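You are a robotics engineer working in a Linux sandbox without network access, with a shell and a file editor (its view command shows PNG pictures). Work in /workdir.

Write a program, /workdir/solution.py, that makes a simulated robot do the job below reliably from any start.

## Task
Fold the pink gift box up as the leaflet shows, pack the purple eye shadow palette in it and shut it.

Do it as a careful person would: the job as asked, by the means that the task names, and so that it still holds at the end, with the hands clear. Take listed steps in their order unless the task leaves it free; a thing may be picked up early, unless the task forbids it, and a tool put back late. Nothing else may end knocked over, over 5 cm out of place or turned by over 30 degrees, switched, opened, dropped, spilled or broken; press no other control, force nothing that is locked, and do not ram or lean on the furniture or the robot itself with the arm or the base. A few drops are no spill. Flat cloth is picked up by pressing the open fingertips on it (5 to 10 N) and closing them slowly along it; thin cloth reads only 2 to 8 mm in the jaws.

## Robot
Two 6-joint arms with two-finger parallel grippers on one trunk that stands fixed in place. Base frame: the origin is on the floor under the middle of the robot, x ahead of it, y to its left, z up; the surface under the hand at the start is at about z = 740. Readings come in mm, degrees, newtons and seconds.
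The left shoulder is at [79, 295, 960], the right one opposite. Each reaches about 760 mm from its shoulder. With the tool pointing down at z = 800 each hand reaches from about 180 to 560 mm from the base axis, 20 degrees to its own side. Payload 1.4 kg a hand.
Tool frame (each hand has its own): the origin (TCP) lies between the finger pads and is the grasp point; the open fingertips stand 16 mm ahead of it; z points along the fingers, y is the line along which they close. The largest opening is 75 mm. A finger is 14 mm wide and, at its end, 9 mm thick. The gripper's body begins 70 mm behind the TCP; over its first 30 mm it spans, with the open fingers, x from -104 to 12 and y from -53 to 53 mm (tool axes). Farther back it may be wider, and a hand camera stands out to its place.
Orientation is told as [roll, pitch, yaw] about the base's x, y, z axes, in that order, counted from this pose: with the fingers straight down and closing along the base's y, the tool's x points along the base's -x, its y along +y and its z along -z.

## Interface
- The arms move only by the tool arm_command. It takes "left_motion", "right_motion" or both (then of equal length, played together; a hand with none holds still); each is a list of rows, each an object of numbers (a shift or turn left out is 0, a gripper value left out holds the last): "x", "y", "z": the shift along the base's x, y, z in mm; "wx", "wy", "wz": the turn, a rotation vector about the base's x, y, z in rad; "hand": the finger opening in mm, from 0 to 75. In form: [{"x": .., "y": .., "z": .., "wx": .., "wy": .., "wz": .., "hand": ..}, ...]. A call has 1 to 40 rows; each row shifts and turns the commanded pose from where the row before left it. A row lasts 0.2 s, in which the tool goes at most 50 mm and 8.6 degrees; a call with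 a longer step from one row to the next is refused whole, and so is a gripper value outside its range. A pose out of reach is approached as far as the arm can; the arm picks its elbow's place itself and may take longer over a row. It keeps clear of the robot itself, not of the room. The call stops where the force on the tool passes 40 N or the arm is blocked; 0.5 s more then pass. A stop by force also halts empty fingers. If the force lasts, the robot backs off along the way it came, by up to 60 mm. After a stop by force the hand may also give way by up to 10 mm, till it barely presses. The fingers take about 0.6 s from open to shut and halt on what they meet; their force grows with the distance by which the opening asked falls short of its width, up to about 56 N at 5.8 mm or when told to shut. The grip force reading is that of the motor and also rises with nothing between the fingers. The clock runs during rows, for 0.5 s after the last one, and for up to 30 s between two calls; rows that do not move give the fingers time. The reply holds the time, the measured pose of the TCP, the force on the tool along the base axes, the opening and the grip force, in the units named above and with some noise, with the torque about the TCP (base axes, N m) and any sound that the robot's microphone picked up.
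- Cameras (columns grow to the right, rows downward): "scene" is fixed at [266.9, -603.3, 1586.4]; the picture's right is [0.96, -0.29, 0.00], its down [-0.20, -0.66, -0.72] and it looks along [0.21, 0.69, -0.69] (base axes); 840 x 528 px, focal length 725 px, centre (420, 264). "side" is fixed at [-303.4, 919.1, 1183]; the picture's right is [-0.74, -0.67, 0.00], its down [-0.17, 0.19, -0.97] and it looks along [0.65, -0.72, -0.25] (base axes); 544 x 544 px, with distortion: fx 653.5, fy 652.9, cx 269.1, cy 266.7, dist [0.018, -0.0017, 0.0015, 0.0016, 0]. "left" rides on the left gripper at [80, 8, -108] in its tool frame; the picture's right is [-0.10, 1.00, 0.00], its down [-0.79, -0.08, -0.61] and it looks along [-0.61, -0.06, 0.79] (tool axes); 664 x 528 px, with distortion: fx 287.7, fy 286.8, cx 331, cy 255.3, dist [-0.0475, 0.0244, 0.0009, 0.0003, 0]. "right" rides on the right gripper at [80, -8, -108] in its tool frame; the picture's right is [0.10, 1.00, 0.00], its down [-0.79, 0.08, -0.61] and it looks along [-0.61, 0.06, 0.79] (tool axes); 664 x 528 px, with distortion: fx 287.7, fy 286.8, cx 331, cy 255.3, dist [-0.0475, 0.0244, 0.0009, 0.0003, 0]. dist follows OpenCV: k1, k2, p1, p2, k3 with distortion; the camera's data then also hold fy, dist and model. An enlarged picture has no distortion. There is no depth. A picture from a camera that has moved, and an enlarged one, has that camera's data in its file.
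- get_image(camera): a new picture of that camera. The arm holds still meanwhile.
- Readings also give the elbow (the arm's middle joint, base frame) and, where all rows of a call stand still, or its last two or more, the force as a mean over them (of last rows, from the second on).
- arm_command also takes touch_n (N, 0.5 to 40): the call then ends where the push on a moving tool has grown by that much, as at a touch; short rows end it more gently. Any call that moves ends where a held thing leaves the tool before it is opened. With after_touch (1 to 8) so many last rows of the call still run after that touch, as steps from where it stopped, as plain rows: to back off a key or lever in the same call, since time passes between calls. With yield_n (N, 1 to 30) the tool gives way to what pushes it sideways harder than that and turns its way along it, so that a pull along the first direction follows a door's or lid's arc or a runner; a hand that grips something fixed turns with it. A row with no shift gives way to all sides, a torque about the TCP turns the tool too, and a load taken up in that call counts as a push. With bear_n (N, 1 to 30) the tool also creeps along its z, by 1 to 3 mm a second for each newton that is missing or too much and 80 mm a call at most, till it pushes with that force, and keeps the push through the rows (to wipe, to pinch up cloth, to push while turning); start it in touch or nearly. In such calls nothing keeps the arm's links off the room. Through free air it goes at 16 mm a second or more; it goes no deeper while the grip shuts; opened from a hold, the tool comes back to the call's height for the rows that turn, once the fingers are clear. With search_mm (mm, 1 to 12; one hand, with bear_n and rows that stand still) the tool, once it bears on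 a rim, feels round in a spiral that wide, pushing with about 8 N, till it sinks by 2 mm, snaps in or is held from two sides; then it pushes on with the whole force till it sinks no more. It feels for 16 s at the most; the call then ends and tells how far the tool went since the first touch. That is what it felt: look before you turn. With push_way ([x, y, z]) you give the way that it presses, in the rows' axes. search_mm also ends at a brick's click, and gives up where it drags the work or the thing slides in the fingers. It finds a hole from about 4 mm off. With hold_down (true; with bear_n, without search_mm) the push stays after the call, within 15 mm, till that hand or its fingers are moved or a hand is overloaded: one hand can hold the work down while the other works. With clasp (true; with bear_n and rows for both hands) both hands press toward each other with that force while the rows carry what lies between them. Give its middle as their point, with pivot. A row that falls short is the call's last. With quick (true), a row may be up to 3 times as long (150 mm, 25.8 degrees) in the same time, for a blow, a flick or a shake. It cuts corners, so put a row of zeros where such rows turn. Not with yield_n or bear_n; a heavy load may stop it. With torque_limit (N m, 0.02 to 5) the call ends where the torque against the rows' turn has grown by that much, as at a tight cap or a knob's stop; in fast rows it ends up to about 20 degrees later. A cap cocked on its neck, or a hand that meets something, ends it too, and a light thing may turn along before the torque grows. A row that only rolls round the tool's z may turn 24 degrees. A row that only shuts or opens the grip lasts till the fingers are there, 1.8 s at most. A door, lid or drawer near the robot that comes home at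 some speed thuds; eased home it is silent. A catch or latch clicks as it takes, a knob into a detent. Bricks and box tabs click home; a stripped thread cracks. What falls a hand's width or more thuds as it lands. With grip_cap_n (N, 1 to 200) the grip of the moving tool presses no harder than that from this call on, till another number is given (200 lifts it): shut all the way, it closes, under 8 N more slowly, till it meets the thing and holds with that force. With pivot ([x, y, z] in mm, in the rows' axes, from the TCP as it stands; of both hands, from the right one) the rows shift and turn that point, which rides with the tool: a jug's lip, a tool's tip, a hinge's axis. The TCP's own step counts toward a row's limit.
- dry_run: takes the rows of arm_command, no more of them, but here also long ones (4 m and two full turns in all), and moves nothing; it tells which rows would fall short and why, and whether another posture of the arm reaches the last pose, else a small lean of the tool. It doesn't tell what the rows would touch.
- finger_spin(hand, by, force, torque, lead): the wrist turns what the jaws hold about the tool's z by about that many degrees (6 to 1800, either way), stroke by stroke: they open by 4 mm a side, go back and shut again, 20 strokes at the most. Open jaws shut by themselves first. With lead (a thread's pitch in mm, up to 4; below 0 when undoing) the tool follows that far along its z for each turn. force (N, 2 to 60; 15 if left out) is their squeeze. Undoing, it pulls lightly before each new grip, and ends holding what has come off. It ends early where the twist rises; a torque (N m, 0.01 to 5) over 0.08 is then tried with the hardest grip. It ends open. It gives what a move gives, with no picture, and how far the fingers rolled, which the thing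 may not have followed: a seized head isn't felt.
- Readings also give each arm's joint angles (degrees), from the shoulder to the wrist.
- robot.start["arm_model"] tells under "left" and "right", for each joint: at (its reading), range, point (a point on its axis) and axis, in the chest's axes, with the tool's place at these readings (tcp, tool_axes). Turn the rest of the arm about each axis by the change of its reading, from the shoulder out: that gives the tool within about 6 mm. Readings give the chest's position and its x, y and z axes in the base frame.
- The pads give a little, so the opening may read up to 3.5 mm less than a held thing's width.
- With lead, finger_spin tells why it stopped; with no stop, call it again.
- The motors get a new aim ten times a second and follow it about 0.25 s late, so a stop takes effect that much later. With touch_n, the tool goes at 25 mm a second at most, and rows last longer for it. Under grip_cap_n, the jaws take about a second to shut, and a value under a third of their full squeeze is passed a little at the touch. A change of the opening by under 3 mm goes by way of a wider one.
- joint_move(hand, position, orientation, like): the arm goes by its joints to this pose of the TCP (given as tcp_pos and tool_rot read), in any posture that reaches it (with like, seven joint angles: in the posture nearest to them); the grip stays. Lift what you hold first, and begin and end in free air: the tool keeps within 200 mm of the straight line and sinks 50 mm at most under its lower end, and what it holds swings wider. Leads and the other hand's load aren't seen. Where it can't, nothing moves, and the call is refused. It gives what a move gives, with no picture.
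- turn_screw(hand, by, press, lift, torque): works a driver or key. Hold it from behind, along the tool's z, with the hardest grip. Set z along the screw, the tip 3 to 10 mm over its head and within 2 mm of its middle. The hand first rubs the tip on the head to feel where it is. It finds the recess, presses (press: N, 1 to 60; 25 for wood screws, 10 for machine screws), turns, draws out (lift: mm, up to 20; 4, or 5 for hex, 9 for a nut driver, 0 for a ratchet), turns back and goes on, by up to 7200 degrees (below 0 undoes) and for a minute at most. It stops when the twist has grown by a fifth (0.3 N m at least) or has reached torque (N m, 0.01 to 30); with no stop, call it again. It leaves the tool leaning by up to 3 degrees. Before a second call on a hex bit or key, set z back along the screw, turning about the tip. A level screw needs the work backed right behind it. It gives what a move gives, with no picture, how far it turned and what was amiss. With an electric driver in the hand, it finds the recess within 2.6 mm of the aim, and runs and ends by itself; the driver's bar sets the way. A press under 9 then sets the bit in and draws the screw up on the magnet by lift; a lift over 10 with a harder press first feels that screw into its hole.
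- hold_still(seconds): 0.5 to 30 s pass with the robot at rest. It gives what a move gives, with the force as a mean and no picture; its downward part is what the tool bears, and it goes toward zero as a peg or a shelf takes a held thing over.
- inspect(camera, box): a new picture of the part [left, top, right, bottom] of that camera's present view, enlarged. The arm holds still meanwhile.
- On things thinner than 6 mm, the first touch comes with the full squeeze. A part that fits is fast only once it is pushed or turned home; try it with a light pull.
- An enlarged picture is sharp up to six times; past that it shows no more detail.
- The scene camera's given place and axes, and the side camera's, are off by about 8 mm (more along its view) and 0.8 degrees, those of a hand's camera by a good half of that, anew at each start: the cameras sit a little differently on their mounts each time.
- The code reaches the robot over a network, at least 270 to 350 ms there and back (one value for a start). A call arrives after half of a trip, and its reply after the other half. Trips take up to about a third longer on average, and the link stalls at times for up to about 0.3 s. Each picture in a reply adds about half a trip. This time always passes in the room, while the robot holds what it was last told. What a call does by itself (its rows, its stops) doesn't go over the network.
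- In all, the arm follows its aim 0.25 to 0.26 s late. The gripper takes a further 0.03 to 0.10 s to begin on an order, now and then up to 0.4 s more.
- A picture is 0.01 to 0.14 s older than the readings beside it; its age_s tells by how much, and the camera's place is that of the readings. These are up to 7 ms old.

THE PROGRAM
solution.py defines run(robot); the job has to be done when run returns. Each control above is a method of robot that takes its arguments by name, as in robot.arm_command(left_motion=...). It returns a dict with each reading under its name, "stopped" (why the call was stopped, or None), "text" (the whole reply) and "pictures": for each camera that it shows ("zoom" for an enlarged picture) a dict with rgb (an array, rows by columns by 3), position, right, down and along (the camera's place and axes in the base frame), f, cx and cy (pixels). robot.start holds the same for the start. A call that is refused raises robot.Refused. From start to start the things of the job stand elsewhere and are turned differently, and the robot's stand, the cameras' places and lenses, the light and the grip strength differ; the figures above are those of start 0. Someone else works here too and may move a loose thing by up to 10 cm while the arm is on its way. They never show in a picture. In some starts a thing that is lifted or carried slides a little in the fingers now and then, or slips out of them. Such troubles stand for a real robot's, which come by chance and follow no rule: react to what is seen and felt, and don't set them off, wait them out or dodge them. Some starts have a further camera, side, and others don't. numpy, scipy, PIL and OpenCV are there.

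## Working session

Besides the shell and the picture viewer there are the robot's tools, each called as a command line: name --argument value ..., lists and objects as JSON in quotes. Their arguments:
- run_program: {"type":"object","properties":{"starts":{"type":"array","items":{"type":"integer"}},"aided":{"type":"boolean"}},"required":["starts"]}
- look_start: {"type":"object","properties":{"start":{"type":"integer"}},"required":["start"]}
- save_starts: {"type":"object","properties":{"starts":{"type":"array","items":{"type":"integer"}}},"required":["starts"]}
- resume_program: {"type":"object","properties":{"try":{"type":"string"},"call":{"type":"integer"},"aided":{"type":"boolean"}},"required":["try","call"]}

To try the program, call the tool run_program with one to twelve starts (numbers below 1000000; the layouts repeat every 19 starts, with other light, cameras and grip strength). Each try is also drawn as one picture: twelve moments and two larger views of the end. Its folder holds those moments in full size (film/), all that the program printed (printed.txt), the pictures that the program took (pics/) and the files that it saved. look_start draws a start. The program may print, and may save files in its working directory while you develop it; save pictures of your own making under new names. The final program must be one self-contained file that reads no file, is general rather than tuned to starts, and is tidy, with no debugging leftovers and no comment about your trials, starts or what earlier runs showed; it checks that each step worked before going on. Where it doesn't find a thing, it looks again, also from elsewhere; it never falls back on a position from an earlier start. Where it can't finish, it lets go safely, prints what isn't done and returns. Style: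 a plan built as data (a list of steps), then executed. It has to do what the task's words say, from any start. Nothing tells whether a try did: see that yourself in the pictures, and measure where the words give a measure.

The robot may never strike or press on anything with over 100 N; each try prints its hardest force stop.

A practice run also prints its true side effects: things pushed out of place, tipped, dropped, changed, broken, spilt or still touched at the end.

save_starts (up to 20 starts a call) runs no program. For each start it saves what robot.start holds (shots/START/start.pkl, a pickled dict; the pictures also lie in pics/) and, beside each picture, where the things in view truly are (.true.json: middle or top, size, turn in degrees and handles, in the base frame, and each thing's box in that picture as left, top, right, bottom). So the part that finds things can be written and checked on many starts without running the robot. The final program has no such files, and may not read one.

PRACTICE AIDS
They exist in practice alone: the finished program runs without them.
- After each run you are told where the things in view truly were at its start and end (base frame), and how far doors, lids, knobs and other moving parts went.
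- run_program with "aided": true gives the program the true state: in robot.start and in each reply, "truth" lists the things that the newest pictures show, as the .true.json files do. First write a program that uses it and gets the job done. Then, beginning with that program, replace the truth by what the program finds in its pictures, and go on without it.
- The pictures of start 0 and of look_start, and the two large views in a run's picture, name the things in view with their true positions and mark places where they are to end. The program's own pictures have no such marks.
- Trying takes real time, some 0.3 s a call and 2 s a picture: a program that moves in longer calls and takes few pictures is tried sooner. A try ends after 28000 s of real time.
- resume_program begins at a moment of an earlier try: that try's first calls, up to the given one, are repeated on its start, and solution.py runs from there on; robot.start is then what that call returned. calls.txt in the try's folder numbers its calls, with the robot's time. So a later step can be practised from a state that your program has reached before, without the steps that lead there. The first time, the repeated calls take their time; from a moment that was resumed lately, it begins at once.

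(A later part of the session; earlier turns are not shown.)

run_program --starts '[38,39,40,42,44,47,50,54]' --aided true

```text
start 38: the program ran to its end; ended at 1580 s after 555 calls; force stops 3, the hardest at 40 N; side effects: none; picture: runs/047_start38/film.png
truly, at the start (base frame, mm): pink gift box middle [512.0, 181.0, 741.0], turned 116.0 degrees; purple eye shadow palette middle [484.0, -55.0, 749.0], turned 96.0 degrees; pink gift box inside top [511.0, 180.0, 743.0], turned 116.0 degrees; pink gift box right lid wing middle [336.0, 191.0, 741.0], turned to 0.0 degrees (shut 90.0, open 0.0); pink gift box right back ear middle [399.0, 234.0, 741.0], turned to 0.0 degrees (shut 90.0, open 0.0); pink gift box lid middle [377.0, 114.0, 741.0], turned to -0.0 degrees (shut 90.0, open 0.0); folded lilac t-shirt middle [469.0, -334.0, 769.0], turned -89.0 degrees; pink gift box back wall middle [442.0, 146.0, 741.0], turned to -0.0 degrees (shut 90.0, open 0.0); pink gift box lid flap middle [315.0, 84.0, 741.0], turned to 0.0 degrees (shut 90.0, open 0.0); pink gift box right side middle [469.0, 269.0, 741.0], turned to -0.0 degrees (shut 90.0, open 0.0); folded lilac t-shirt middle [486.0, -329.0, 749.0], turned -91.0 degrees; pink gift box left lid wing middle [413.0, 34.0, 741.0], turned to 0.0 degrees (shut 90.0, open 0.0); pink gift box left back ear middle [486.0, 59.0, 741.0], turned to 0.0 degrees (shut 90.0, open 0.0); pink gift box right front ear middle [541.0, 304.0, 741.0], turned to -0.0 degrees (shut 90.0, open 0.0); pink gift box front wall middle [582.0, 216.0, 741.0], turned to -0.0 degrees (shut 90.0, open 0.0); pink gift box left side middle [556.0, 93.0, 741.0], turned to -0.0 degrees (shut 90.0, open 0.0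)
truly, at the end (base frame, mm): pink gift box middle [380.0, 40.0, 741.0], turned -5.0 degrees; purple eye shadow palette middle [379.0, 41.0, 752.0], turned -5.0 degrees; pink gift box inside top [381.0, 41.0, 743.0], turned -5.0 degrees; folded lilac t-shirt middle [469.0, -334.0, 769.0], turned -89.0 degrees; folded lilac t-shirt middle [486.0, -329.0, 749.0], turned -91.0 degrees; pink gift box left back ear middle [333.0, 97.0, 763.0], turned to 89.4 degrees (shut 90.0, open 0.0); pink gift box back wall middle [385.0, 97.0, 763.0], turned to 87.2 degrees (shut 90.0, open 0.0); pink gift box wall top middle [376.0, -14.0, 784.0], turned to 90.8 degrees (shut 90.0, open 0.0); pink gift box right back ear middle [437.0, 89.0, 763.0], turned to 89.3 degrees (shut 90.0, open 0.0); pink gift box lid middle [381.0, 47.0, 783.0], turned to 94.8 degrees (shut 90.0, open 0.0); pink gift box front wall middle [376.0, -17.0, 763.0], turned to 89.3 degrees (shut 90.0, open 0.0); pink gift box left lid wing middle [310.0, 51.0, 767.0], turned to 92.1 degrees (shut 90.0, open 0.0); pink gift box left front ear middle [327.0, -9.0, 763.0], turned to 89.5 degrees (shut 90.0, open 0.0); pink gift box inner wall middle [376.0, -10.0, 763.0], turned to 88.3 degrees (shut 90.0, open 0.0); pink gift box lid flap middle [377.0, -5.0, 764.0], turned to 84.7 degrees (shut 90.0, open 0.0); pink gift box right front ear middle [425.0, -18.0, 763.0], turned to 89.5 degrees (shut 90.0, open 0.0)
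truly, parts that move: pink gift box right lid wing turns from 90 (shut) to 0 (open) degrees: 0 at the start, 0 to 159.9 on the way, 94.8 at the end; pink gift box right back ear turns from 90 (shut) to 0 (open) degrees: 0 at the start, -8 to 151.8 on the way, 89.3 at the end; pink gift box lid turns from 90 (shut) to 0 (open) degrees: -0 at the start, -0.3 to 94.9 on the way, 94.8 at the end; pink gift box back wall turns from 90 (shut) to 0 (open) degrees: -0 at the start, -2 to 90.6 on the way, 87.2 at the end; pink gift box lid flap turns from 90 (shut) to 0 (open) degrees: 0 at the start, 0 to 139.8 on the way, 84.7 at the end; pink gift box right side turns from 90 (shut) to 0 (open) degrees: -0 at the start, -0 to 138.2 on the way, 89.5 at the end; pink gift box left lid wing turns from 90 (shut) to 0 (open) degrees: 0 at the start, 0 to 155.6 on the way, 92.1 at the end; pink gift box left back ear turns from 90 (shut) to 0 (open) degrees: 0 at the start, -2.8 to 154.9 on the way, 89.4 at the end
The box is folded, the palette is in it and the lid is shut.

start 39: the program ran to its end; ended at 295 s after 146 calls; force stops 0; side effects: none; picture: runs/047_start39/film.png
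truly, at the start (base frame, mm): pink gift box middle [472.0, 84.0, 741.0], turned -2.0 degrees; purple eye shadow palette middle [620.0, -92.0, 749.0], turned -170.0 degrees; pink gift box inside top [472.0, 85.0, 743.0], turned -2.0 degrees; pink gift box left front ear middle [371.0, 7.0, 741.0], turned to -0.0 degrees (shut 90.0, open 0.0); pink gift box inner wall middle [467.0, -44.0, 741.0], turned to 0.0 degrees (shut 90.0, open 0.0); pink gift box wall top middle [468.0, -20.0, 741.0], turned to -0.0 degrees (shut 90.0, open 0.0); pink gift box front wall middle [469.0, 5.0, 741.0], turned to -0.0 degrees (shut 90.0, open 0.0); pink gift box left side middle [374.0, 88.0, 741.0], turned to -0.0 degrees (shut 90.0, open 0.0); pink gift box right front ear middle [567.0, -1.0, 741.0], turned to -0.0 degrees (shut 90.0, open 0.0); folded lilac t-shirt middle [519.0, -334.0, 769.0], turned -89.0 degrees; pink gift box left back ear middle [378.0, 165.0, 741.0], turned to 0.0 degrees (shut 90.0, open 0.0); folded lilac t-shirt middle [536.0, -329.0, 749.0], turned -91.0 degrees; pink gift box back wall middle [475.0, 162.0, 741.0], turned to -0.0 degrees (shut 90.0, open 0.0); pink gift box left lid wing middle [391.0, 241.0, 741.0], turned to 0.0 degrees (shut 90.0, open 0.0); pink gift box right side middle [570.0, 80.0, 741.0], turned to -0.0 degrees (shut 90.0, open 0.0); pink gift box lid flap middle [481.0, 303.0, 741.0], turned to 0.0 degrees (shut 90.0, open 0.0)
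truly, at the end (base frame, mm): pink gift box middle [366.0, 102.0, 741.0], turned 4.0 degrees; purple eye shadow palette middle [620.0, -92.0, 749.0], turned -170.0 degrees; pink gift box inside top [366.0, 104.0, 743.0], turned 4.0 degrees; pink gift box lid flap middle [349.0, 321.0, 742.0], turned to -0.0 degrees (shut 90.0, open 0.0); pink gift box lid middle [355.0, 253.0, 742.0], turned to 0.0 degrees (shut 90.0, open 0.0); pink gift box left lid wing middle [267.0, 249.0, 742.0], turned to 0.2 degrees (shut 90.0, open 0.0); pink gift box right lid wing middle [442.0, 262.0, 742.0], turned to 0.2 degrees (shut 90.0, open 0.0); pink gift box back wall middle [360.0, 180.0, 742.0], turned to 0.0 degrees (shut 90.0, open 0.0); pink gift box left back ear middle [263.0, 172.0, 742.0], turned to 0.2 degrees (shut 90.0, open 0.0); folded lilac t-shirt middle [519.0, -334.0, 769.0], turned -89.0 degrees; pink gift box right back ear middle [458.0, 187.0, 742.0], turned to 0.2 degrees (shut 90.0, open 0.0); folded lilac t-shirt middle [536.0, -329.0, 749.0], turned -91.0 degrees; pink gift box left side middle [268.0, 95.0, 742.0], turned to 0.2 degrees (shut 90.0, open 0.0); pink gift box inner wall middle [376.0, -25.0, 742.0], turned to -0.0 degrees (shut 90.0, open 0.0); pink gift box right side middle [464.0, 110.0, 742.0], turned to 0.2 degrees (shut 90.0, open 0.0); pink gift box wall top middle [374.0, -1.0, 742.0], turned to 0.0 degrees (shut 90.0, open 0.0)
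truly, parts that move: pink gift box left front ear turns from 90 (shut) to 0 (open) degrees: -0 at the start, -0 to -0 on the way, -0 at the end; pink gift box inner wall turns from 90 (shut) to 0 (open) degrees: 0 at the start, 0 to 0 on the way, -0 at the end; pink gift box wall top turns from 90 (shut) to 0 (open) degrees: -0 at the start, -0 to -0 on the way, 0 at the end; pink gift box front wall turns from 90 (shut) to 0 (open) degrees: -0 at the start, -0 to -0 on the way, 0 at the end; pink gift box left side turns from 90 (shut) to 0 (open) degrees: -0 at the start, -0 to 0.2 on the way, 0.2 at the end; pink gift box right front ear turns from 90 (shut) to 0 (open) degrees: -0 at the start, -0 to -0 on the way, -0 at the end; pink gift box left back ear turns from 90 (shut) to 0 (open) degrees: 0 at the start, 0 to 0.2 on the way, 0.2 at the end; pink gift box back wall turns from 90 (shut) to 0 (open) degrees: -0 at the start, -0 to 0.1 on the way, 0 at the end
put the palette aside: the palette is not where it was
put the palette aside: the palette is not where it was
put the palette aside: the palette is not where it was
put the palette aside: the palette is not where it was
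put the palette aside: the palette is not where it was
put the palette aside: the palette is not where it was
Stopped, because it did not work in 6 tries. Not done: put the palette aside; fold the first side up; fold the left side up; fold the right side up; turn the left front ear in; turn the right front ear in; turn the left back ear in; turn the right back ear in; lift the inner wall; raise the front wall; crease the top of the front wall; roll the front wall over the ears and click it home; crease the left wing; crease the right wing; crease the flap; raise the back wall; stand the back wall up; pack the palette; shut the lid.

start 40: the program ran to its end; ended at 1665 s after 577 calls; force stops 6, the hardest at 40 N; side effects: none; picture: runs/047_start40/film.png
truly, at the start (base frame, mm): pink gift box middle [491.0, 49.0, 741.0], turned -30.0 degrees; purple eye shadow palette middle [400.0, -135.0, 749.0], turned -95.0 degrees; pink gift box inside top [492.0, 50.0, 743.0], turned -30.0 degrees; pink gift box left side middle [406.0, 98.0, 741.0], turned to -0.0 degrees (shut 90.0, open 0.0); pink gift box left front ear middle [366.0, 29.0, 741.0], turned to -0.0 degrees (shut 90.0, open 0.0); pink gift box inner wall middle [426.0, -62.0, 741.0], turned to 0.0 degrees (shut 90.0, open 0.0); pink gift box wall top middle [438.0, -40.0, 741.0], turned to -0.0 degrees (shut 90.0, open 0.0); pink gift box left back ear middle [446.0, 165.0, 741.0], turned to 0.0 degrees (shut 90.0, open 0.0); pink gift box front wall middle [451.0, -19.0, 741.0], turned to -0.0 degrees (shut 90.0, open 0.0); pink gift box left lid wing middle [493.0, 225.0, 741.0], turned to 0.0 degrees (shut 90.0, open 0.0); pink gift box right front ear middle [535.0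, -70.0, 741.0], turned to -0.0 degrees (shut 90.0, open 0.0); pink gift box back wall middle [530.0, 116.0, 741.0], turned to -0.0 degrees (shut 90.0, open 0.0); pink gift box lid middle [567.0, 179.0, 741.0], turned to -0.0 degrees (shut 90.0, open 0.0); pink gift box right side middle [575.0, -1.0, 741.0], turned to -0.0 degrees (shut 90.0, open 0.0); folded lilac t-shirt middle [469.0, -384.0, 769.0], turned -89.0 degrees; folded lilac t-shirt middle [486.0, -379.0, 749.0], turned -91.0 degrees
truly, at the end (base frame, mm): pink gift box middle [384.0, 27.0, 741.0], turned -2.0 degrees; purple eye shadow palette middle [382.0, 28.0, 752.0], turned 176.0 degrees; pink gift box inside top [384.0, 28.0, 743.0], turned -2.0 degrees; folded lilac t-shirt middle [469.0, -384.0, 769.0], turned -89.0 degrees; folded lilac t-shirt middle [486.0, -379.0, 749.0], turned -91.0 degrees; pink gift box wall top middle [382.0, -27.0, 785.0], turned to 89.7 degrees (shut 90.0, open 0.0); pink gift box front wall middle [382.0, -30.0, 763.0], turned to 89.3 degrees (shut 90.0, open 0.0); pink gift box left front ear middle [333.0, -25.0, 763.0], turned to 89.5 degrees (shut 90.0, open 0.0); pink gift box inner wall middle [382.0, -23.0, 763.0], turned to 89.4 degrees (shut 90.0, open 0.0); pink gift box lid flap middle [382.0, -18.0, 765.0], turned to 85.2 degrees (shut 90.0, open 0.0); pink gift box right front ear middle [432.0, -28.0, 763.0], turned to 89.5 degrees (shut 90.0, open 0.0); pink gift box left back ear middle [334.0, 82.0, 763.0], turned to 89.3 degrees (shut 90.0, open 0.0); pink gift box back wall middle [386.0, 84.0, 763.0], turned to 87.1 degrees (shut 90.0, open 0.0); pink gift box right back ear middle [438.0, 78.0, 763.0], turned to 89.3 degrees (shut 90.0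, open 0.0); pink gift box lid middle [384.0, 34.0, 783.0], turned to 94.3 degrees (shut 90.0, open 0.0); pink gift box left side middle [307.0, 30.0, 763.0], turned to 89.4 degrees (shut 90.0, open 0.0)
truly, parts that move: pink gift box left side turns from 90 (shut) to 0 (open) degrees: -0 at the start, -0 to 137 on the way, 89.4 at the end; pink gift box left front ear turns from 90 (shut) to 0 (open) degrees: -0 at the start, -5.5 to 133.9 on the way, 89.5 at the end; pink gift box inner wall turns from 90 (shut) to 0 (open) degrees: 0 at the start, 0 to 105.6 on the way, 89.4 at the end; pink gift box wall top turns from 90 (shut) to 0 (open) degrees: -0 at the start, -0.2 to 97.6 on the way, 89.7 at the end; pink gift box left back ear turns from 90 (shut) to 0 (open) degrees: 0 at the start, -5.5 to 154.8 on the way, 89.3 at the end; pink gift box front wall turns from 90 (shut) to 0 (open) degrees: -0 at the start, -1.1 to 91.6 on the way, 89.3 at the end; pink gift box left lid wing turns from 90 (shut) to 0 (open) degrees: 0 at the start, 0 to 152.8 on the way, 89.3 at the end; pink gift box right front ear turns from 90 (shut) to 0 (open) degrees: -0 at the start, -5 to 132.3 on the way, 89.5 at the end
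fold the left side up: a move was stopped
crease the right wing: a move was stopped
The box is folded, the palette is in it and the lid is shut.

start 42: the program ran to its end; ended at 1471 s after 530 calls; force stops 0; side effects: none; picture: runs/047_start42/film.png
truly, at the start (base frame, mm): pink gift box middle [513.0, 2.0, 741.0], turned 29.0 degrees; purple eye shadow palette middle [430.0, -174.0, 749.0], turned 120.0 degrees; pink gift box inside top [512.0, 4.0, 743.0], turned 29.0 degrees; pink gift box left side middle [427.0, -45.0, 741.0], turned to -0.0 degrees (shut 90.0, open 0.0); pink gift box left front ear middle [466.0, -115.0, 741.0], turned to -0.0 degrees (shut 90.0, open 0.0); pink gift box left back ear middle [389.0, 23.0, 741.0], turned to 0.0 degrees (shut 90.0, open 0.0); pink gift box left lid wing middle [362.0, 95.0, 741.0], turned to 0.0 degrees (shut 90.0, open 0.0); pink gift box lid flap middle [406.0, 195.0, 741.0], turned to 0.0 degrees (shut 90.0, open 0.0); pink gift box lid middle [439.0, 135.0, 741.0], turned to -0.0 degrees (shut 90.0, open 0.0); pink gift box front wall middle [550.0, -66.0, 741.0], turned to -0.0 degrees (shut 90.0, open 0.0); pink gift box wall top middle [562.0, -88.0, 741.0], turned to -0.0 degrees (shut 90.0, open 0.0); pink gift box back wall middle [475.0, 71.0, 741.0], turned to -0.0 degrees (shut 90.0, open 0.0); pink gift box inner wall middle [574.0, -110.0, 741.0], turned to 0.0 degrees (shut 90.0, open 0.0); pink gift box right lid wing middle [515.0, 179.0, 741.0], turned to 0.0 degrees (shut 90.0, open 0.0); pink gift box right side middle [598.0, 50.0, 741.0], turned to -0.0 degrees (shut 90.0, open 0.0); pink gift box right back ear middle [561.0, 117.0, 741.0], turned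 to 0.0 degrees (shut 90.0, open 0.0)
truly, at the end (base frame, mm): pink gift box middle [388.0, 36.0, 741.0], turned -4.0 degrees; purple eye shadow palette middle [393.0, 38.0, 752.0], turned -4.0 degrees; pink gift box inside top [388.0, 38.0, 743.0], turned -4.0 degrees; lilac t-shirt middle [548.0, 498.0, 788.0]; white washing basket middle [525.0, 490.0, 785.0], turned 180.0 degrees; pink gift box left back ear middle [339.0, 93.0, 763.0], turned to 89.3 degrees (shut 90.0, open 0.0); pink gift box back wall middle [392.0, 94.0, 763.0], turned to 87.0 degrees (shut 90.0, open 0.0); pink gift box wall top middle [384.0, -17.0, 785.0], turned to 89.5 degrees (shut 90.0, open 0.0); pink gift box right back ear middle [444.0, 86.0, 763.0], turned to 89.3 degrees (shut 90.0, open 0.0); pink gift box lid middle [388.0, 43.0, 785.0], turned to 92.4 degrees (shut 90.0, open 0.0); pink gift box front wall middle [384.0, -20.0, 763.0], turned to 89.3 degrees (shut 90.0, open 0.0); pink gift box left front ear middle [334.0, -13.0, 763.0], turned to 89.5 degrees (shut 90.0, open 0.0); folded lilac t-shirt middle [469.0, -484.0, 769.0], turned -89.0 degrees; pink gift box lid flap middle [384.0, -9.0, 768.0], turned to 87.0 degrees (shut 90.0, open 0.0); pink gift box left lid wing middle [317.0, 46.0, 770.0], turned to 93.3 degrees (shut 90.0, open 0.0); pink gift box inner wall middle [384.0, -13.0, 763.0], turned to 89.6 degrees (shut 90.0, open 0.0)
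truly, parts that move: pink gift box left side turns from 90 (shut) to 0 (open) degrees: -0 at the start, -0 to 137.1 on the way, 89.5 at the end; pink gift box left front ear turns from 90 (shut) to 0 (open) degrees: -0 at the start, -5.6 to 134 on the way, 89.5 at the end; pink gift box left back ear turns from 90 (shut) to 0 (open) degrees: 0 at the start, -5.6 to 153.6 on the way, 89.3 at the end; pink gift box left lid wing turns from 90 (shut) to 0 (open) degrees: 0 at the start, 0 to 157.9 on the way, 93.3 at the end; pink gift box lid flap turns from 90 (shut) to 0 (open) degrees: 0 at the start, 0 to 135 on the way, 87 at the end; pink gift box lid turns from 90 (shut) to 0 (open) degrees: -0 at the start, -0.4 to 93.5 on the way, 92.4 at the end; pink gift box front wall turns from 90 (shut) to 0 (open) degrees: -0 at the start, -1.1 to 91.9 on the way, 89.3 at the end; pink gift box wall top turns from 90 (shut) to 0 (open) degrees: -0 at the start, -0.2 to 97.9 on the way, 89.5 at the end
pack the palette: the fingers do not hold the palette
The box is folded, the palette is in it and the lid is shut.

start 44: the program ran to its end; ended at 1566 s after 561 calls; force stops 7, the hardest at 40 N; side effects: none; picture: runs/047_start44/film.png
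truly, at the start (base frame, mm): pink gift box middle [334.0, 159.0, 741.0], turned -1.0 degrees; purple eye shadow palette middle [238.0, -63.0, 749.0], turned -179.0 degrees; pink gift box inside top [334.0, 161.0, 743.0], turned -1.0 degrees; pink gift box inner wall middle [332.0, 32.0, 741.0], turned to 0.0 degrees (shut 90.0, open 0.0); pink gift box wall top middle [332.0, 56.0, 741.0], turned to -0.0 degrees (shut 90.0, open 0.0); pink gift box left front ear middle [235.0, 80.0, 741.0], turned to -0.0 degrees (shut 90.0, open 0.0); pink gift box front wall middle [333.0, 81.0, 741.0], turned to -0.0 degrees (shut 90.0, open 0.0); pink gift box left side middle [235.0, 160.0, 741.0], turned to -0.0 degrees (shut 90.0, open 0.0); pink gift box back wall middle [335.0, 237.0, 741.0], turned to -0.0 degrees (shut 90.0, open 0.0); pink gift box right front ear middle [431.0, 78.0, 741.0], turned to -0.0 degrees (shut 90.0, open 0.0); pink gift box lid middle [335.0, 310.0, 741.0], turned to -0.0 degrees (shut 90.0, open 0.0); pink gift box left back ear middle [237.0, 238.0, 741.0], turned to 0.0 degrees (shut 90.0, open 0.0); pink gift box left lid wing middle [248.0, 314.0, 741.0], turned to 0.0 degrees (shut 90.0, open 0.0); pink gift box lid flap middle [336.0, 379.0, 741.0], turned to 0.0 degrees (shut 90.0, open 0.0); pink gift box right lid wing middle [423.0, 312.0, 741.0], turned to 0.0 degrees (shut 90.0, open 0.0); pink gift box right back ear middle [432.0, 236.0, 741.0], turned to 0.0 degrees (shut 90.0, open 0.0)
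truly, at the end (base frame, mm): pink gift box middle [380.0, 34.0, 741.0], turned -4.0 degrees; purple eye shadow palette middle [376.0, 38.0, 752.0], turned -3.0 degrees; pink gift box inside top [380.0, 35.0, 743.0], turned -4.0 degrees; folded lilac t-shirt middle [369.0, -384.0, 769.0], turned -89.0 degrees; folded lilac t-shirt middle [386.0, -379.0, 749.0], turned -91.0 degrees; pink gift box left back ear middle [332.0, 90.0, 763.0], turned to 89.4 degrees (shut 90.0, open 0.0); pink gift box back wall middle [384.0, 91.0, 763.0], turned to 87.2 degrees (shut 90.0, open 0.0); pink gift box wall top middle [377.0, -20.0, 785.0], turned to 88.6 degrees (shut 90.0, open 0.0); pink gift box right back ear middle [436.0, 84.0, 763.0], turned to 89.4 degrees (shut 90.0, open 0.0); lilac t-shirt middle [448.0, 598.0, 788.0]; pink gift box front wall middle [377.0, -23.0, 763.0], turned to 89.3 degrees (shut 90.0, open 0.0); white washing basket middle [425.0, 590.0, 785.0], turned 180.0 degrees; pink gift box left front ear middle [327.0, -16.0, 763.0], turned to 89.5 degrees (shut 90.0, open 0.0); pink gift box lid middle [381.0, 41.0, 783.0], turned to 94.7 degrees (shut 90.0, open 0.0); pink gift box inner wall middle [377.0, -16.0, 763.0], turned to 90.5 degrees (shut 90.0, open 0.0); pink gift box lid flap middle [377.0, -11.0, 764.0], turned to 84.8 degrees (shut 90.0, open 0.0)
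truly, parts that move: pink gift box inner wall turns from 90 (shut) to 0 (open) degrees: 0 at the start, 0 to 110.1 on the way, 90.5 at the end; pink gift box wall top turns from 90 (shut) to 0 (open) degrees: -0 at the start, -0.3 to 98.3 on the way, 88.6 at the end; pink gift box left front ear turns from 90 (shut) to 0 (open) degrees: -0 at the start, -2.4 to 132.6 on the way, 89.5 at the end; pink gift box front wall turns from 90 (shut) to 0 (open) degrees: -0 at the start, -0.6 to 90.4 on the way, 89.3 at the end; pink gift box left side turns from 90 (shut) to 0 (open) degrees: -0 at the start, -0 to 135.5 on the way, 89.5 at the end; pink gift box back wall turns from 90 (shut) to 0 (open) degrees: -0 at the start, -1.5 to 90.6 on the way, 87.2 at the end; pink gift box right front ear turns from 90 (shut) to 0 (open) degrees: -0 at the start, -3.1 to 132.3 on the way, 89.5 at the end; pink gift box lid turns from 90 (shut) to 0 (open) degrees: -0 at the start, -0.2 to 94.8 on the way, 94.7 at the end
fold the first side up: a move was stopped
fold the first side up: a move was stopped
fold the first side up: a move was stopped
fold the first side up: a move was stopped
fold the first side up: a move was stopped
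The box is folded, the palette is in it and the lid is shut.

start 47: the program ran to its end; ended at 1394 s after 480 calls; force stops 4, the hardest at 40 N; side effects: none; picture: runs/047_start47/film.png
truly, at the start (base frame, mm): pink gift box middle [454.0, 136.0, 741.0], turned -83.0 degrees; purple eye shadow palette middle [440.0, -58.0, 749.0], turned 33.0 degrees; pink gift box inside top [455.0, 136.0, 743.0], turned -83.0 degrees; folded lilac t-shirt middle [469.0, -334.0, 769.0], turned -89.0 degrees; folded lilac t-shirt middle [486.0, -329.0, 749.0], turned -91.0 degrees; pink gift box left front ear middle [363.0, 224.0, 741.0], turned to -0.0 degrees (shut 90.0, open 0.0); pink gift box inner wall middle [327.0, 121.0, 741.0], turned to 0.0 degrees (shut 90.0, open 0.0); pink gift box wall top middle [351.0, 124.0, 741.0], turned to -0.0 degrees (shut 90.0, open 0.0); pink gift box front wall middle [376.0, 127.0, 741.0], turned to -0.0 degrees (shut 90.0, open 0.0); pink gift box left side middle [442.0, 233.0, 741.0], turned to -0.0 degrees (shut 90.0, open 0.0); pink gift box left back ear middle [519.0, 242.0, 741.0], turned to 0.0 degrees (shut 90.0, open 0.0); pink gift box right front ear middle [385.0, 29.0, 741.0], turned to -0.0 degrees (shut 90.0, open 0.0); pink gift box back wall middle [531.0, 145.0, 741.0], turned to -0.0 degrees (shut 90.0, open 0.0); pink gift box right side middle [465.0, 38.0, 741.0], turned to -0.0 degrees (shut 90.0, open 0.0); pink gift box left lid wing middle [596.0, 240.0, 741.0], turned to 0.0 degrees (shut 90.0, open 0.0); pink gift box right back ear middle [542.0, 47.0, 741.0], turned to 0.0 degrees (shut 90.0, open 0.0)
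truly, at the end (base frame, mm): pink gift box middle [364.0, 46.0, 741.0], turned -1.0 degrees; purple eye shadow palette middle [357.0, 48.0, 752.0], turned -1.0 degrees; pink gift box inside top [364.0, 48.0, 743.0], turned -1.0 degrees; folded lilac t-shirt middle [469.0, -334.0, 769.0], turned -89.0 degrees; folded lilac t-shirt middle [486.0, -329.0, 749.0], turned -91.0 degrees; pink gift box back wall middle [365.0, 104.0, 763.0], turned to 87.2 degrees (shut 90.0, open 0.0); pink gift box left back ear middle [313.0, 101.0, 763.0], turned to 89.4 degrees (shut 90.0, open 0.0); pink gift box right back ear middle [417.0, 99.0, 763.0], turned to 89.4 degrees (shut 90.0, open 0.0); pink gift box wall top middle [363.0, -7.0, 785.0], turned to 89.5 degrees (shut 90.0, open 0.0); pink gift box lid middle [364.0, 53.0, 783.0], turned to 94.7 degrees (shut 90.0, open 0.0); pink gift box front wall middle [363.0, -11.0, 763.0], turned to 89.3 degrees (shut 90.0, open 0.0); pink gift box left lid wing middle [292.0, 53.0, 767.0], turned to 90.6 degrees (shut 90.0, open 0.0); pink gift box left front ear middle [314.0, -6.0, 763.0], turned to 89.5 degrees (shut 90.0, open 0.0); pink gift box inner wall middle [363.0, -3.0, 763.0], turned to 89.6 degrees (shut 90.0, open 0.0); pink gift box left side middle [287.0, 48.0, 763.0], turned to 89.5 degrees (shut 90.0, open 0.0); pink gift box lid flap middle [363.0, 1.0, 764.0], turned to 84.8 degrees (shut 90.0, open 0.0)
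truly, parts that move: pink gift box left front ear turns from 90 (shut) to 0 (open) degrees: -0 at the start, -4.8 to 134.3 on the way, 89.5 at the end; pink gift box inner wall turns from 90 (shut) to 0 (open) degrees: 0 at the start, 0 to 108 on the way, 89.6 at the end; pink gift box wall top turns from 90 (shut) to 0 (open) degrees: -0 at the start, -0.2 to 100.4 on the way, 89.5 at the end; pink gift box front wall turns from 90 (shut) to 0 (open) degrees: -0 at the start, -1.3 to 91.2 on the way, 89.3 at the end; pink gift box left side turns from 90 (shut) to 0 (open) degrees: -0 at the start, -0 to 136.7 on the way, 89.5 at the end; pink gift box left back ear turns from 90 (shut) to 0 (open) degrees: 0 at the start, -4.8 to 154.6 on the way, 89.4 at the end; pink gift box right front ear turns from 90 (shut) to 0 (open) degrees: -0 at the start, -5.6 to 133.1 on the way, 89.5 at the end; pink gift box back wall turns from 90 (shut) to 0 (open) degrees: -0 at the start, -0.8 to 90.6 on the way, 87.2 at the end
fold the first side up: a move was stopped
The box is folded, the palette is in it and the lid is shut.

start 50: the program ran to its end; ended at 1562 s after 526 calls; force stops 2, the hardest at 40 N; side effects: none; picture: runs/047_start50/film.png
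truly, at the start (base frame, mm): pink gift box middle [532.0, 152.0, 741.0], turned 77.0 degrees; purple eye shadow palette middle [531.0, -70.0, 749.0], turned -16.0 degrees; pink gift box inside top [531.0, 152.0, 743.0], turned 77.0 degrees; pink gift box lid flap middle [318.0, 200.0, 741.0], turned to 0.0 degrees (shut 90.0, open 0.0); pink gift box lid middle [385.0, 185.0, 741.0], turned to -0.0 degrees (shut 90.0, open 0.0); pink gift box right lid wing middle [402.0, 271.0, 741.0], turned to 0.0 degrees (shut 90.0, open 0.0); pink gift box left lid wing middle [363.0, 100.0, 741.0], turned to 0.0 degrees (shut 90.0, open 0.0); pink gift box back wall middle [456.0, 169.0, 741.0], turned to -0.0 degrees (shut 90.0, open 0.0); pink gift box right back ear middle [478.0, 264.0, 741.0], turned to 0.0 degrees (shut 90.0, open 0.0); pink gift box left back ear middle [435.0, 73.0, 741.0], turned to 0.0 degrees (shut 90.0, open 0.0); folded lilac t-shirt middle [469.0, -334.0, 769.0], turned -89.0 degrees; folded lilac t-shirt middle [486.0, -329.0, 749.0], turned -91.0 degrees; pink gift box right side middle [554.0, 247.0, 741.0], turned to -0.0 degrees (shut 90.0, open 0.0); pink gift box left side middle [511.0, 56.0, 741.0], turned to -0.0 degrees (shut 90.0, open 0.0); pink gift box front wall middle [609.0, 134.0, 741.0], turned to -0.0 degrees (shut 90.0, open 0.0); pink gift box right front ear middle [632.0, 229.0, 741.0], turned to -0.0 degrees (shut 90.0, open 0.0)
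truly, at the end (base frame, mm): pink gift box middle [357.0, 43.0, 741.0], turned -4.0 degrees; purple eye shadow palette middle [353.0, 45.0, 752.0], turned -6.0 degrees; pink gift box inside top [357.0, 44.0, 743.0], turned -4.0 degrees; folded lilac t-shirt middle [469.0, -334.0, 769.0], turned -89.0 degrees; folded lilac t-shirt middle [486.0, -329.0, 749.0], turned -91.0 degrees; pink gift box back wall middle [361.0, 100.0, 763.0], turned to 87.3 degrees (shut 90.0, open 0.0); pink gift box left back ear middle [308.0, 100.0, 763.0], turned to 89.3 degrees (shut 90.0, open 0.0); pink gift box right back ear middle [412.0, 92.0, 763.0], turned to 89.5 degrees (shut 90.0, open 0.0); pink gift box wall top middle [353.0, -11.0, 784.0], turned to 90.7 degrees (shut 90.0, open 0.0); pink gift box lid middle [357.0, 50.0, 782.0], turned to 95.3 degrees (shut 90.0, open 0.0); pink gift box front wall middle [353.0, -14.0, 763.0], turned to 89.3 degrees (shut 90.0, open 0.0); pink gift box left front ear middle [303.0, -7.0, 763.0], turned to 89.5 degrees (shut 90.0, open 0.0); pink gift box inner wall middle [353.0, -7.0, 763.0], turned to 88.4 degrees (shut 90.0, open 0.0); pink gift box left lid wing middle [286.0, 53.0, 767.0], turned to 94.6 degrees (shut 90.0, open 0.0); pink gift box right front ear middle [402.0, -14.0, 763.0], turned to 89.5 degrees (shut 90.0, open 0.0); pink gift box lid flap middle [353.0, -2.0, 763.0], turned to 84.2 degrees (shut 90.0, open 0.0)
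truly, parts that move: pink gift box lid flap turns from 90 (shut) to 0 (open) degrees: 0 at the start, 0 to 138.2 on the way, 84.2 at the end; pink gift box lid turns from 90 (shut) to 0 (open) degrees: -0 at the start, -0.2 to 95.5 on the way, 95.3 at the end; pink gift box right lid wing turns from 90 (shut) to 0 (open) degrees: 0 at the start, 0 to 155.3 on the way, 91.4 at the end; pink gift box left lid wing turns from 90 (shut) to 0 (open) degrees: 0 at the start, 0 to 158.8 on the way, 94.6 at the end; pink gift box back wall turns from 90 (shut) to 0 (open) degrees: -0 at the start, -0.9 to 90.6 on the way, 87.3 at the end; pink gift box right back ear turns from 90 (shut) to 0 (open) degrees: 0 at the start, -5.1 to 151.9 on the way, 89.5 at the end; pink gift box left back ear turns from 90 (shut) to 0 (open) degrees: 0 at the start, -6.3 to 154.4 on the way, 89.3 at the end; pink gift box right side turns from 90 (shut) to 0 (open) degrees: -0 at the start, -0 to 136.8 on the way, 89.7 at the end
crease the top of the front wall: a move was stopped
pack the palette: the fingers do not hold the palette
The box is folded, the palette is in it and the lid is shut.

start 54: the program ran to its end; ended at 1423 s after 499 calls; force stops 2, the hardest at 40 N; side effects: none; picture: runs/047_start54/film.png
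truly, at the start (base frame, mm): pink gift box middle [383.0, 210.0, 741.0], turned -126.0 degrees; purple eye shadow palette middle [445.0, -50.0, 749.0], turned -145.0 degrees; pink gift box inside top [384.0, 209.0, 743.0], turned -126.0 degrees; folded lilac t-shirt middle [419.0, -334.0, 769.0], turned -89.0 degrees; folded lilac t-shirt middle [436.0, -329.0, 749.0], turned -91.0 degrees; pink gift box front wall middle [319.0, 256.0, 741.0], turned to -0.0 degrees (shut 90.0, open 0.0); pink gift box wall top middle [299.0, 270.0, 741.0], turned to -0.0 degrees (shut 90.0, open 0.0); pink gift box inner wall middle [279.0, 285.0, 741.0], turned to 0.0 degrees (shut 90.0, open 0.0); pink gift box right front ear middle [260.0, 178.0, 741.0], turned to -0.0 degrees (shut 90.0, open 0.0); pink gift box left front ear middle [374.0, 337.0, 741.0], turned to -0.0 degrees (shut 90.0, open 0.0); pink gift box right side middle [325.0, 131.0, 741.0], turned to -0.0 degrees (shut 90.0, open 0.0); pink gift box left side middle [440.0, 290.0, 741.0], turned to -0.0 degrees (shut 90.0, open 0.0); pink gift box back wall middle [446.0, 165.0, 741.0], turned to -0.0 degrees (shut 90.0, open 0.0); pink gift box right back ear middle [388.0, 85.0, 741.0], turned to 0.0 degrees (shut 90.0, open 0.0); pink gift box left back ear middle [503.0, 244.0, 741.0], turned to 0.0 degrees (shut 90.0, open 0.0); pink gift box lid middle [505.0, 122.0, 741.0], turned to -0.0 degrees (shut 90.0, open 0.0)
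truly, at the end (base frame, mm): pink gift box middle [368.0, 25.0, 741.0], turned -1.0 degrees; purple eye shadow palette middle [364.0, 26.0, 752.0], turned 179.0 degrees; pink gift box inside top [368.0, 27.0, 743.0], turned -1.0 degrees; folded lilac t-shirt middle [419.0, -334.0, 769.0], turned -89.0 degrees; folded lilac t-shirt middle [436.0, -329.0, 749.0], turned -91.0 degrees; pink gift box wall top middle [366.0, -28.0, 785.0], turned to 89.9 degrees (shut 90.0, open 0.0); pink gift box back wall middle [369.0, 83.0, 763.0], turned to 86.9 degrees (shut 90.0, open 0.0); pink gift box left back ear middle [316.0, 80.0, 763.0], turned to 89.3 degrees (shut 90.0, open 0.0); pink gift box front wall middle [366.0, -31.0, 763.0], turned to 89.3 degrees (shut 90.0, open 0.0); pink gift box left front ear middle [317.0, -27.0, 763.0], turned to 89.5 degrees (shut 90.0, open 0.0); pink gift box right back ear middle [421.0, 78.0, 763.0], turned to 89.3 degrees (shut 90.0, open 0.0); pink gift box lid flap middle [367.0, -20.0, 769.0], turned to 87.1 degrees (shut 90.0, open 0.0); pink gift box inner wall middle [366.0, -24.0, 763.0], turned to 89.1 degrees (shut 90.0, open 0.0); pink gift box right front ear middle [416.0, -29.0, 763.0], turned to 89.5 degrees (shut 90.0, open 0.0); pink gift box lid middle [368.0, 33.0, 785.0], turned to 92.1 degrees (shut 90.0, open 0.0); pink gift box left lid wing middle [296.0, 32.0, 770.0], turned to 89.7 degrees (shut 90.0, open 0.0)
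truly, parts that move: pink gift box front wall turns from 90 (shut) to 0 (open) degrees: -0 at the start, -3.1 to 91.4 on the way, 89.3 at the end; pink gift box wall top turns from 90 (shut) to 0 (open) degrees: -0 at the start, -0 to 97.9 on the way, 89.9 at the end; pink gift box inner wall turns from 90 (shut) to 0 (open) degrees: 0 at the start, -0.1 to 109.3 on the way, 89.1 at the end; pink gift box right front ear turns from 90 (shut) to 0 (open) degrees: -0 at the start, -4.3 to 133.2 on the way, 89.5 at the end; pink gift box left front ear turns from 90 (shut) to 0 (open) degrees: -0 at the start, -5.7 to 133.8 on the way, 89.5 at the end; pink gift box right side turns from 90 (shut) to 0 (open) degrees: -0 at the start, -0 to 136.4 on the way, 89.1 at the end; pink gift box left side turns from 90 (shut) to 0 (open) degrees: -0 at the start, -0 to 137.1 on the way, 89.1 at the end; pink gift box back wall turns from 90 (shut) to 0 (open) degrees: -0 at the start, -0.6 to 90.6 on the way, 86.9 at the end
The box is folded, the palette is in it and the lid is shut.
```

```bash
cd /workdir; cut -c1-200 runs/047_start39/say.txt; ls -la runs/047_start39 runs/047_start38 | head -40
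```

```text
   BLANK [468.  83.  -5.] err [-4. -1. -3.]
3 step slide the blank to the middle
   8 press [-3. 83. -3.] tilt -1 F [ 0. -0. -9.] w 0.2 g 41 
   BLANK [392.  95.   5.] err [-0. -2.  2.]
13 step slide the blank to the middle
   18 press [-2. 79. -1.] tilt -0 F [  0.  -0. -10.] w 0.0 g 41 
   BLANK [364.  99.   5.] err [-2. -3.  1.]
23 step measure the arms
77 cal 24 3.1 [363.   98.8   3.9] [0.5 0.  0.5 0.3 0.5 0.2] [-1.5 -0.2] [ 7.  -0.9]
   FIT 83 t=168 q 0.99 [363.  99.   4.] err [ 0.1 -0.  -0. ] 
   FIT 85 t=168 q 0.99 [363.  99.   4.] err [ 0.1 -0.   0. ] 
   PAL [619. -94.  16.] true [ 617.  -96. -170.]
86 step put the palette aside
86 park [550. -90. 100.] 40.787598
90 palette None
90 TROUBLE the palette is not where it was
   FIT 95 t=190 q 0.99 [363.  99.   4.] err [-0.3 -0.2  0. ] 
   PAL [618. -94.  14.] true [ 617.  -96. -170.]
96 step put the palette aside
96 park [550. -90. 100.] 40.787598
100 palette None
100 TROUBLE the palette is not where it was
   FIT 105 t=210 q 0.99 [363.  99.   4.] err [-0.1  0.   0. ] 
   PAL [618. -94.  14.] true [ 617.  -96. -170.]
106 step put the palette aside
106 park [550. -90. 100.] 40.787598
110 palette None
110 TROUBLE the palette is not where it was
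   FIT 115 t=231 q 0.99 [363.  98.   4.] err [-0.3 -0.3 -0. ] 
   PAL [615. -94.  10.] true [ 617.  -96. -170.]
116 step put the palette aside
116 park [550. -90. 100.] 42.3628
120 palette None
120 TROUBLE the palette is not where it was
   FIT 125 t=251 q 0.99 [362.  98.   4.] err [-0.7 -0.4 -0.1] 
   PAL [616. -92.  10.] true [ 617.  -96. -170.]
126 step put the palette aside
126 park [550. -90. 100.] 42.3628
130 palette None
130 TROUBLE the palette is not where it was
   FIT 135 t=272 q 0.99 [363.  98.   4.] err [-0.2 -0.5 -0. ] 
   PAL [618. -94.  14.] true [ 617.  -96. -170.]
136 step put the palette aside
136 park [560. -90. 140.] 35.1504
140 palette None
140 TROUBLE the palette is not where it was
   FIT 145 t=291 q 0.99 [362.  98.   4.] err [-0.6 -0.6 -0. ] 
   PAL [617. -95.  16.] true [ 617.  -96. -170.]
runs/047_start38:
total 28396
drwxr-xr-x  4 agent agent     4096 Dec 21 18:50 .
drwxr-xr-x 71 agent agent     4096 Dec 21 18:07 ..
-rw-r--r--  1 agent agent    12883 Jan  1  1970 calls.txt
drwxr-xr-x  2 agent agent     4096 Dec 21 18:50 film
-rw-r--r--  1 agent agent  1445497 Jan  1  1970 film.png
-rw-r--r--  1 agent agent     1718 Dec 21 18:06 lens.pkl
-rw-r--r--  1 agent agent   867853 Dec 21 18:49 log.pkl
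-rw-r--r--  1 agent agent  7375783 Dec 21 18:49 looks.pkl
drwxr-xr-x  2 agent agent    12288 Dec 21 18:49 pics
-rw-r--r--  1 agent agent       61 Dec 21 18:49 printed.txt
-rw-r--r--  1 agent agent    11534 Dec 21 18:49 say.txt
-rw-r--r--  1 agent agent      105 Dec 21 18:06 solution.py
-rw-r--r--  1 agent agent 19320062 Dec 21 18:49 states.pkl

runs/047_start39:
total 7496
drwxr-xr-x  4 agent agent    4096 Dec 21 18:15 .
drwxr-xr-x 71 agent agent    4096 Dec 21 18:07 ..
-rw-r--r--  1 agent agent    3142 Jan  1  1970 calls.txt
drwxr-xr-x  2 agent agent    4096 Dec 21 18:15 film
-rw-r--r--  1 agent agent 1507335 Jan  1  1970 film.png
-rw-r--r--  1 agent agent    1718 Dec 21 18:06 lens.pkl
-rw-r--r--  1 agent agent  163884 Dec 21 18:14 log.pkl
-rw-r--r--  1 agent agent 2623407 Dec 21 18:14 looks.pkl
drwxr-xr-x  2 agent agent    4096 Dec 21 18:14 pics
-rw-r--r--  1 agent agent     860 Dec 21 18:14 printed.txt
-rw-r--r--  1 agent agent    2042 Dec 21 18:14 say.txt
-rw-r--r--  1 agent agent     105 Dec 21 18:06 solution.py
-rw-r--r--  1 agent agent 3331868 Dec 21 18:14 states.pkl
```

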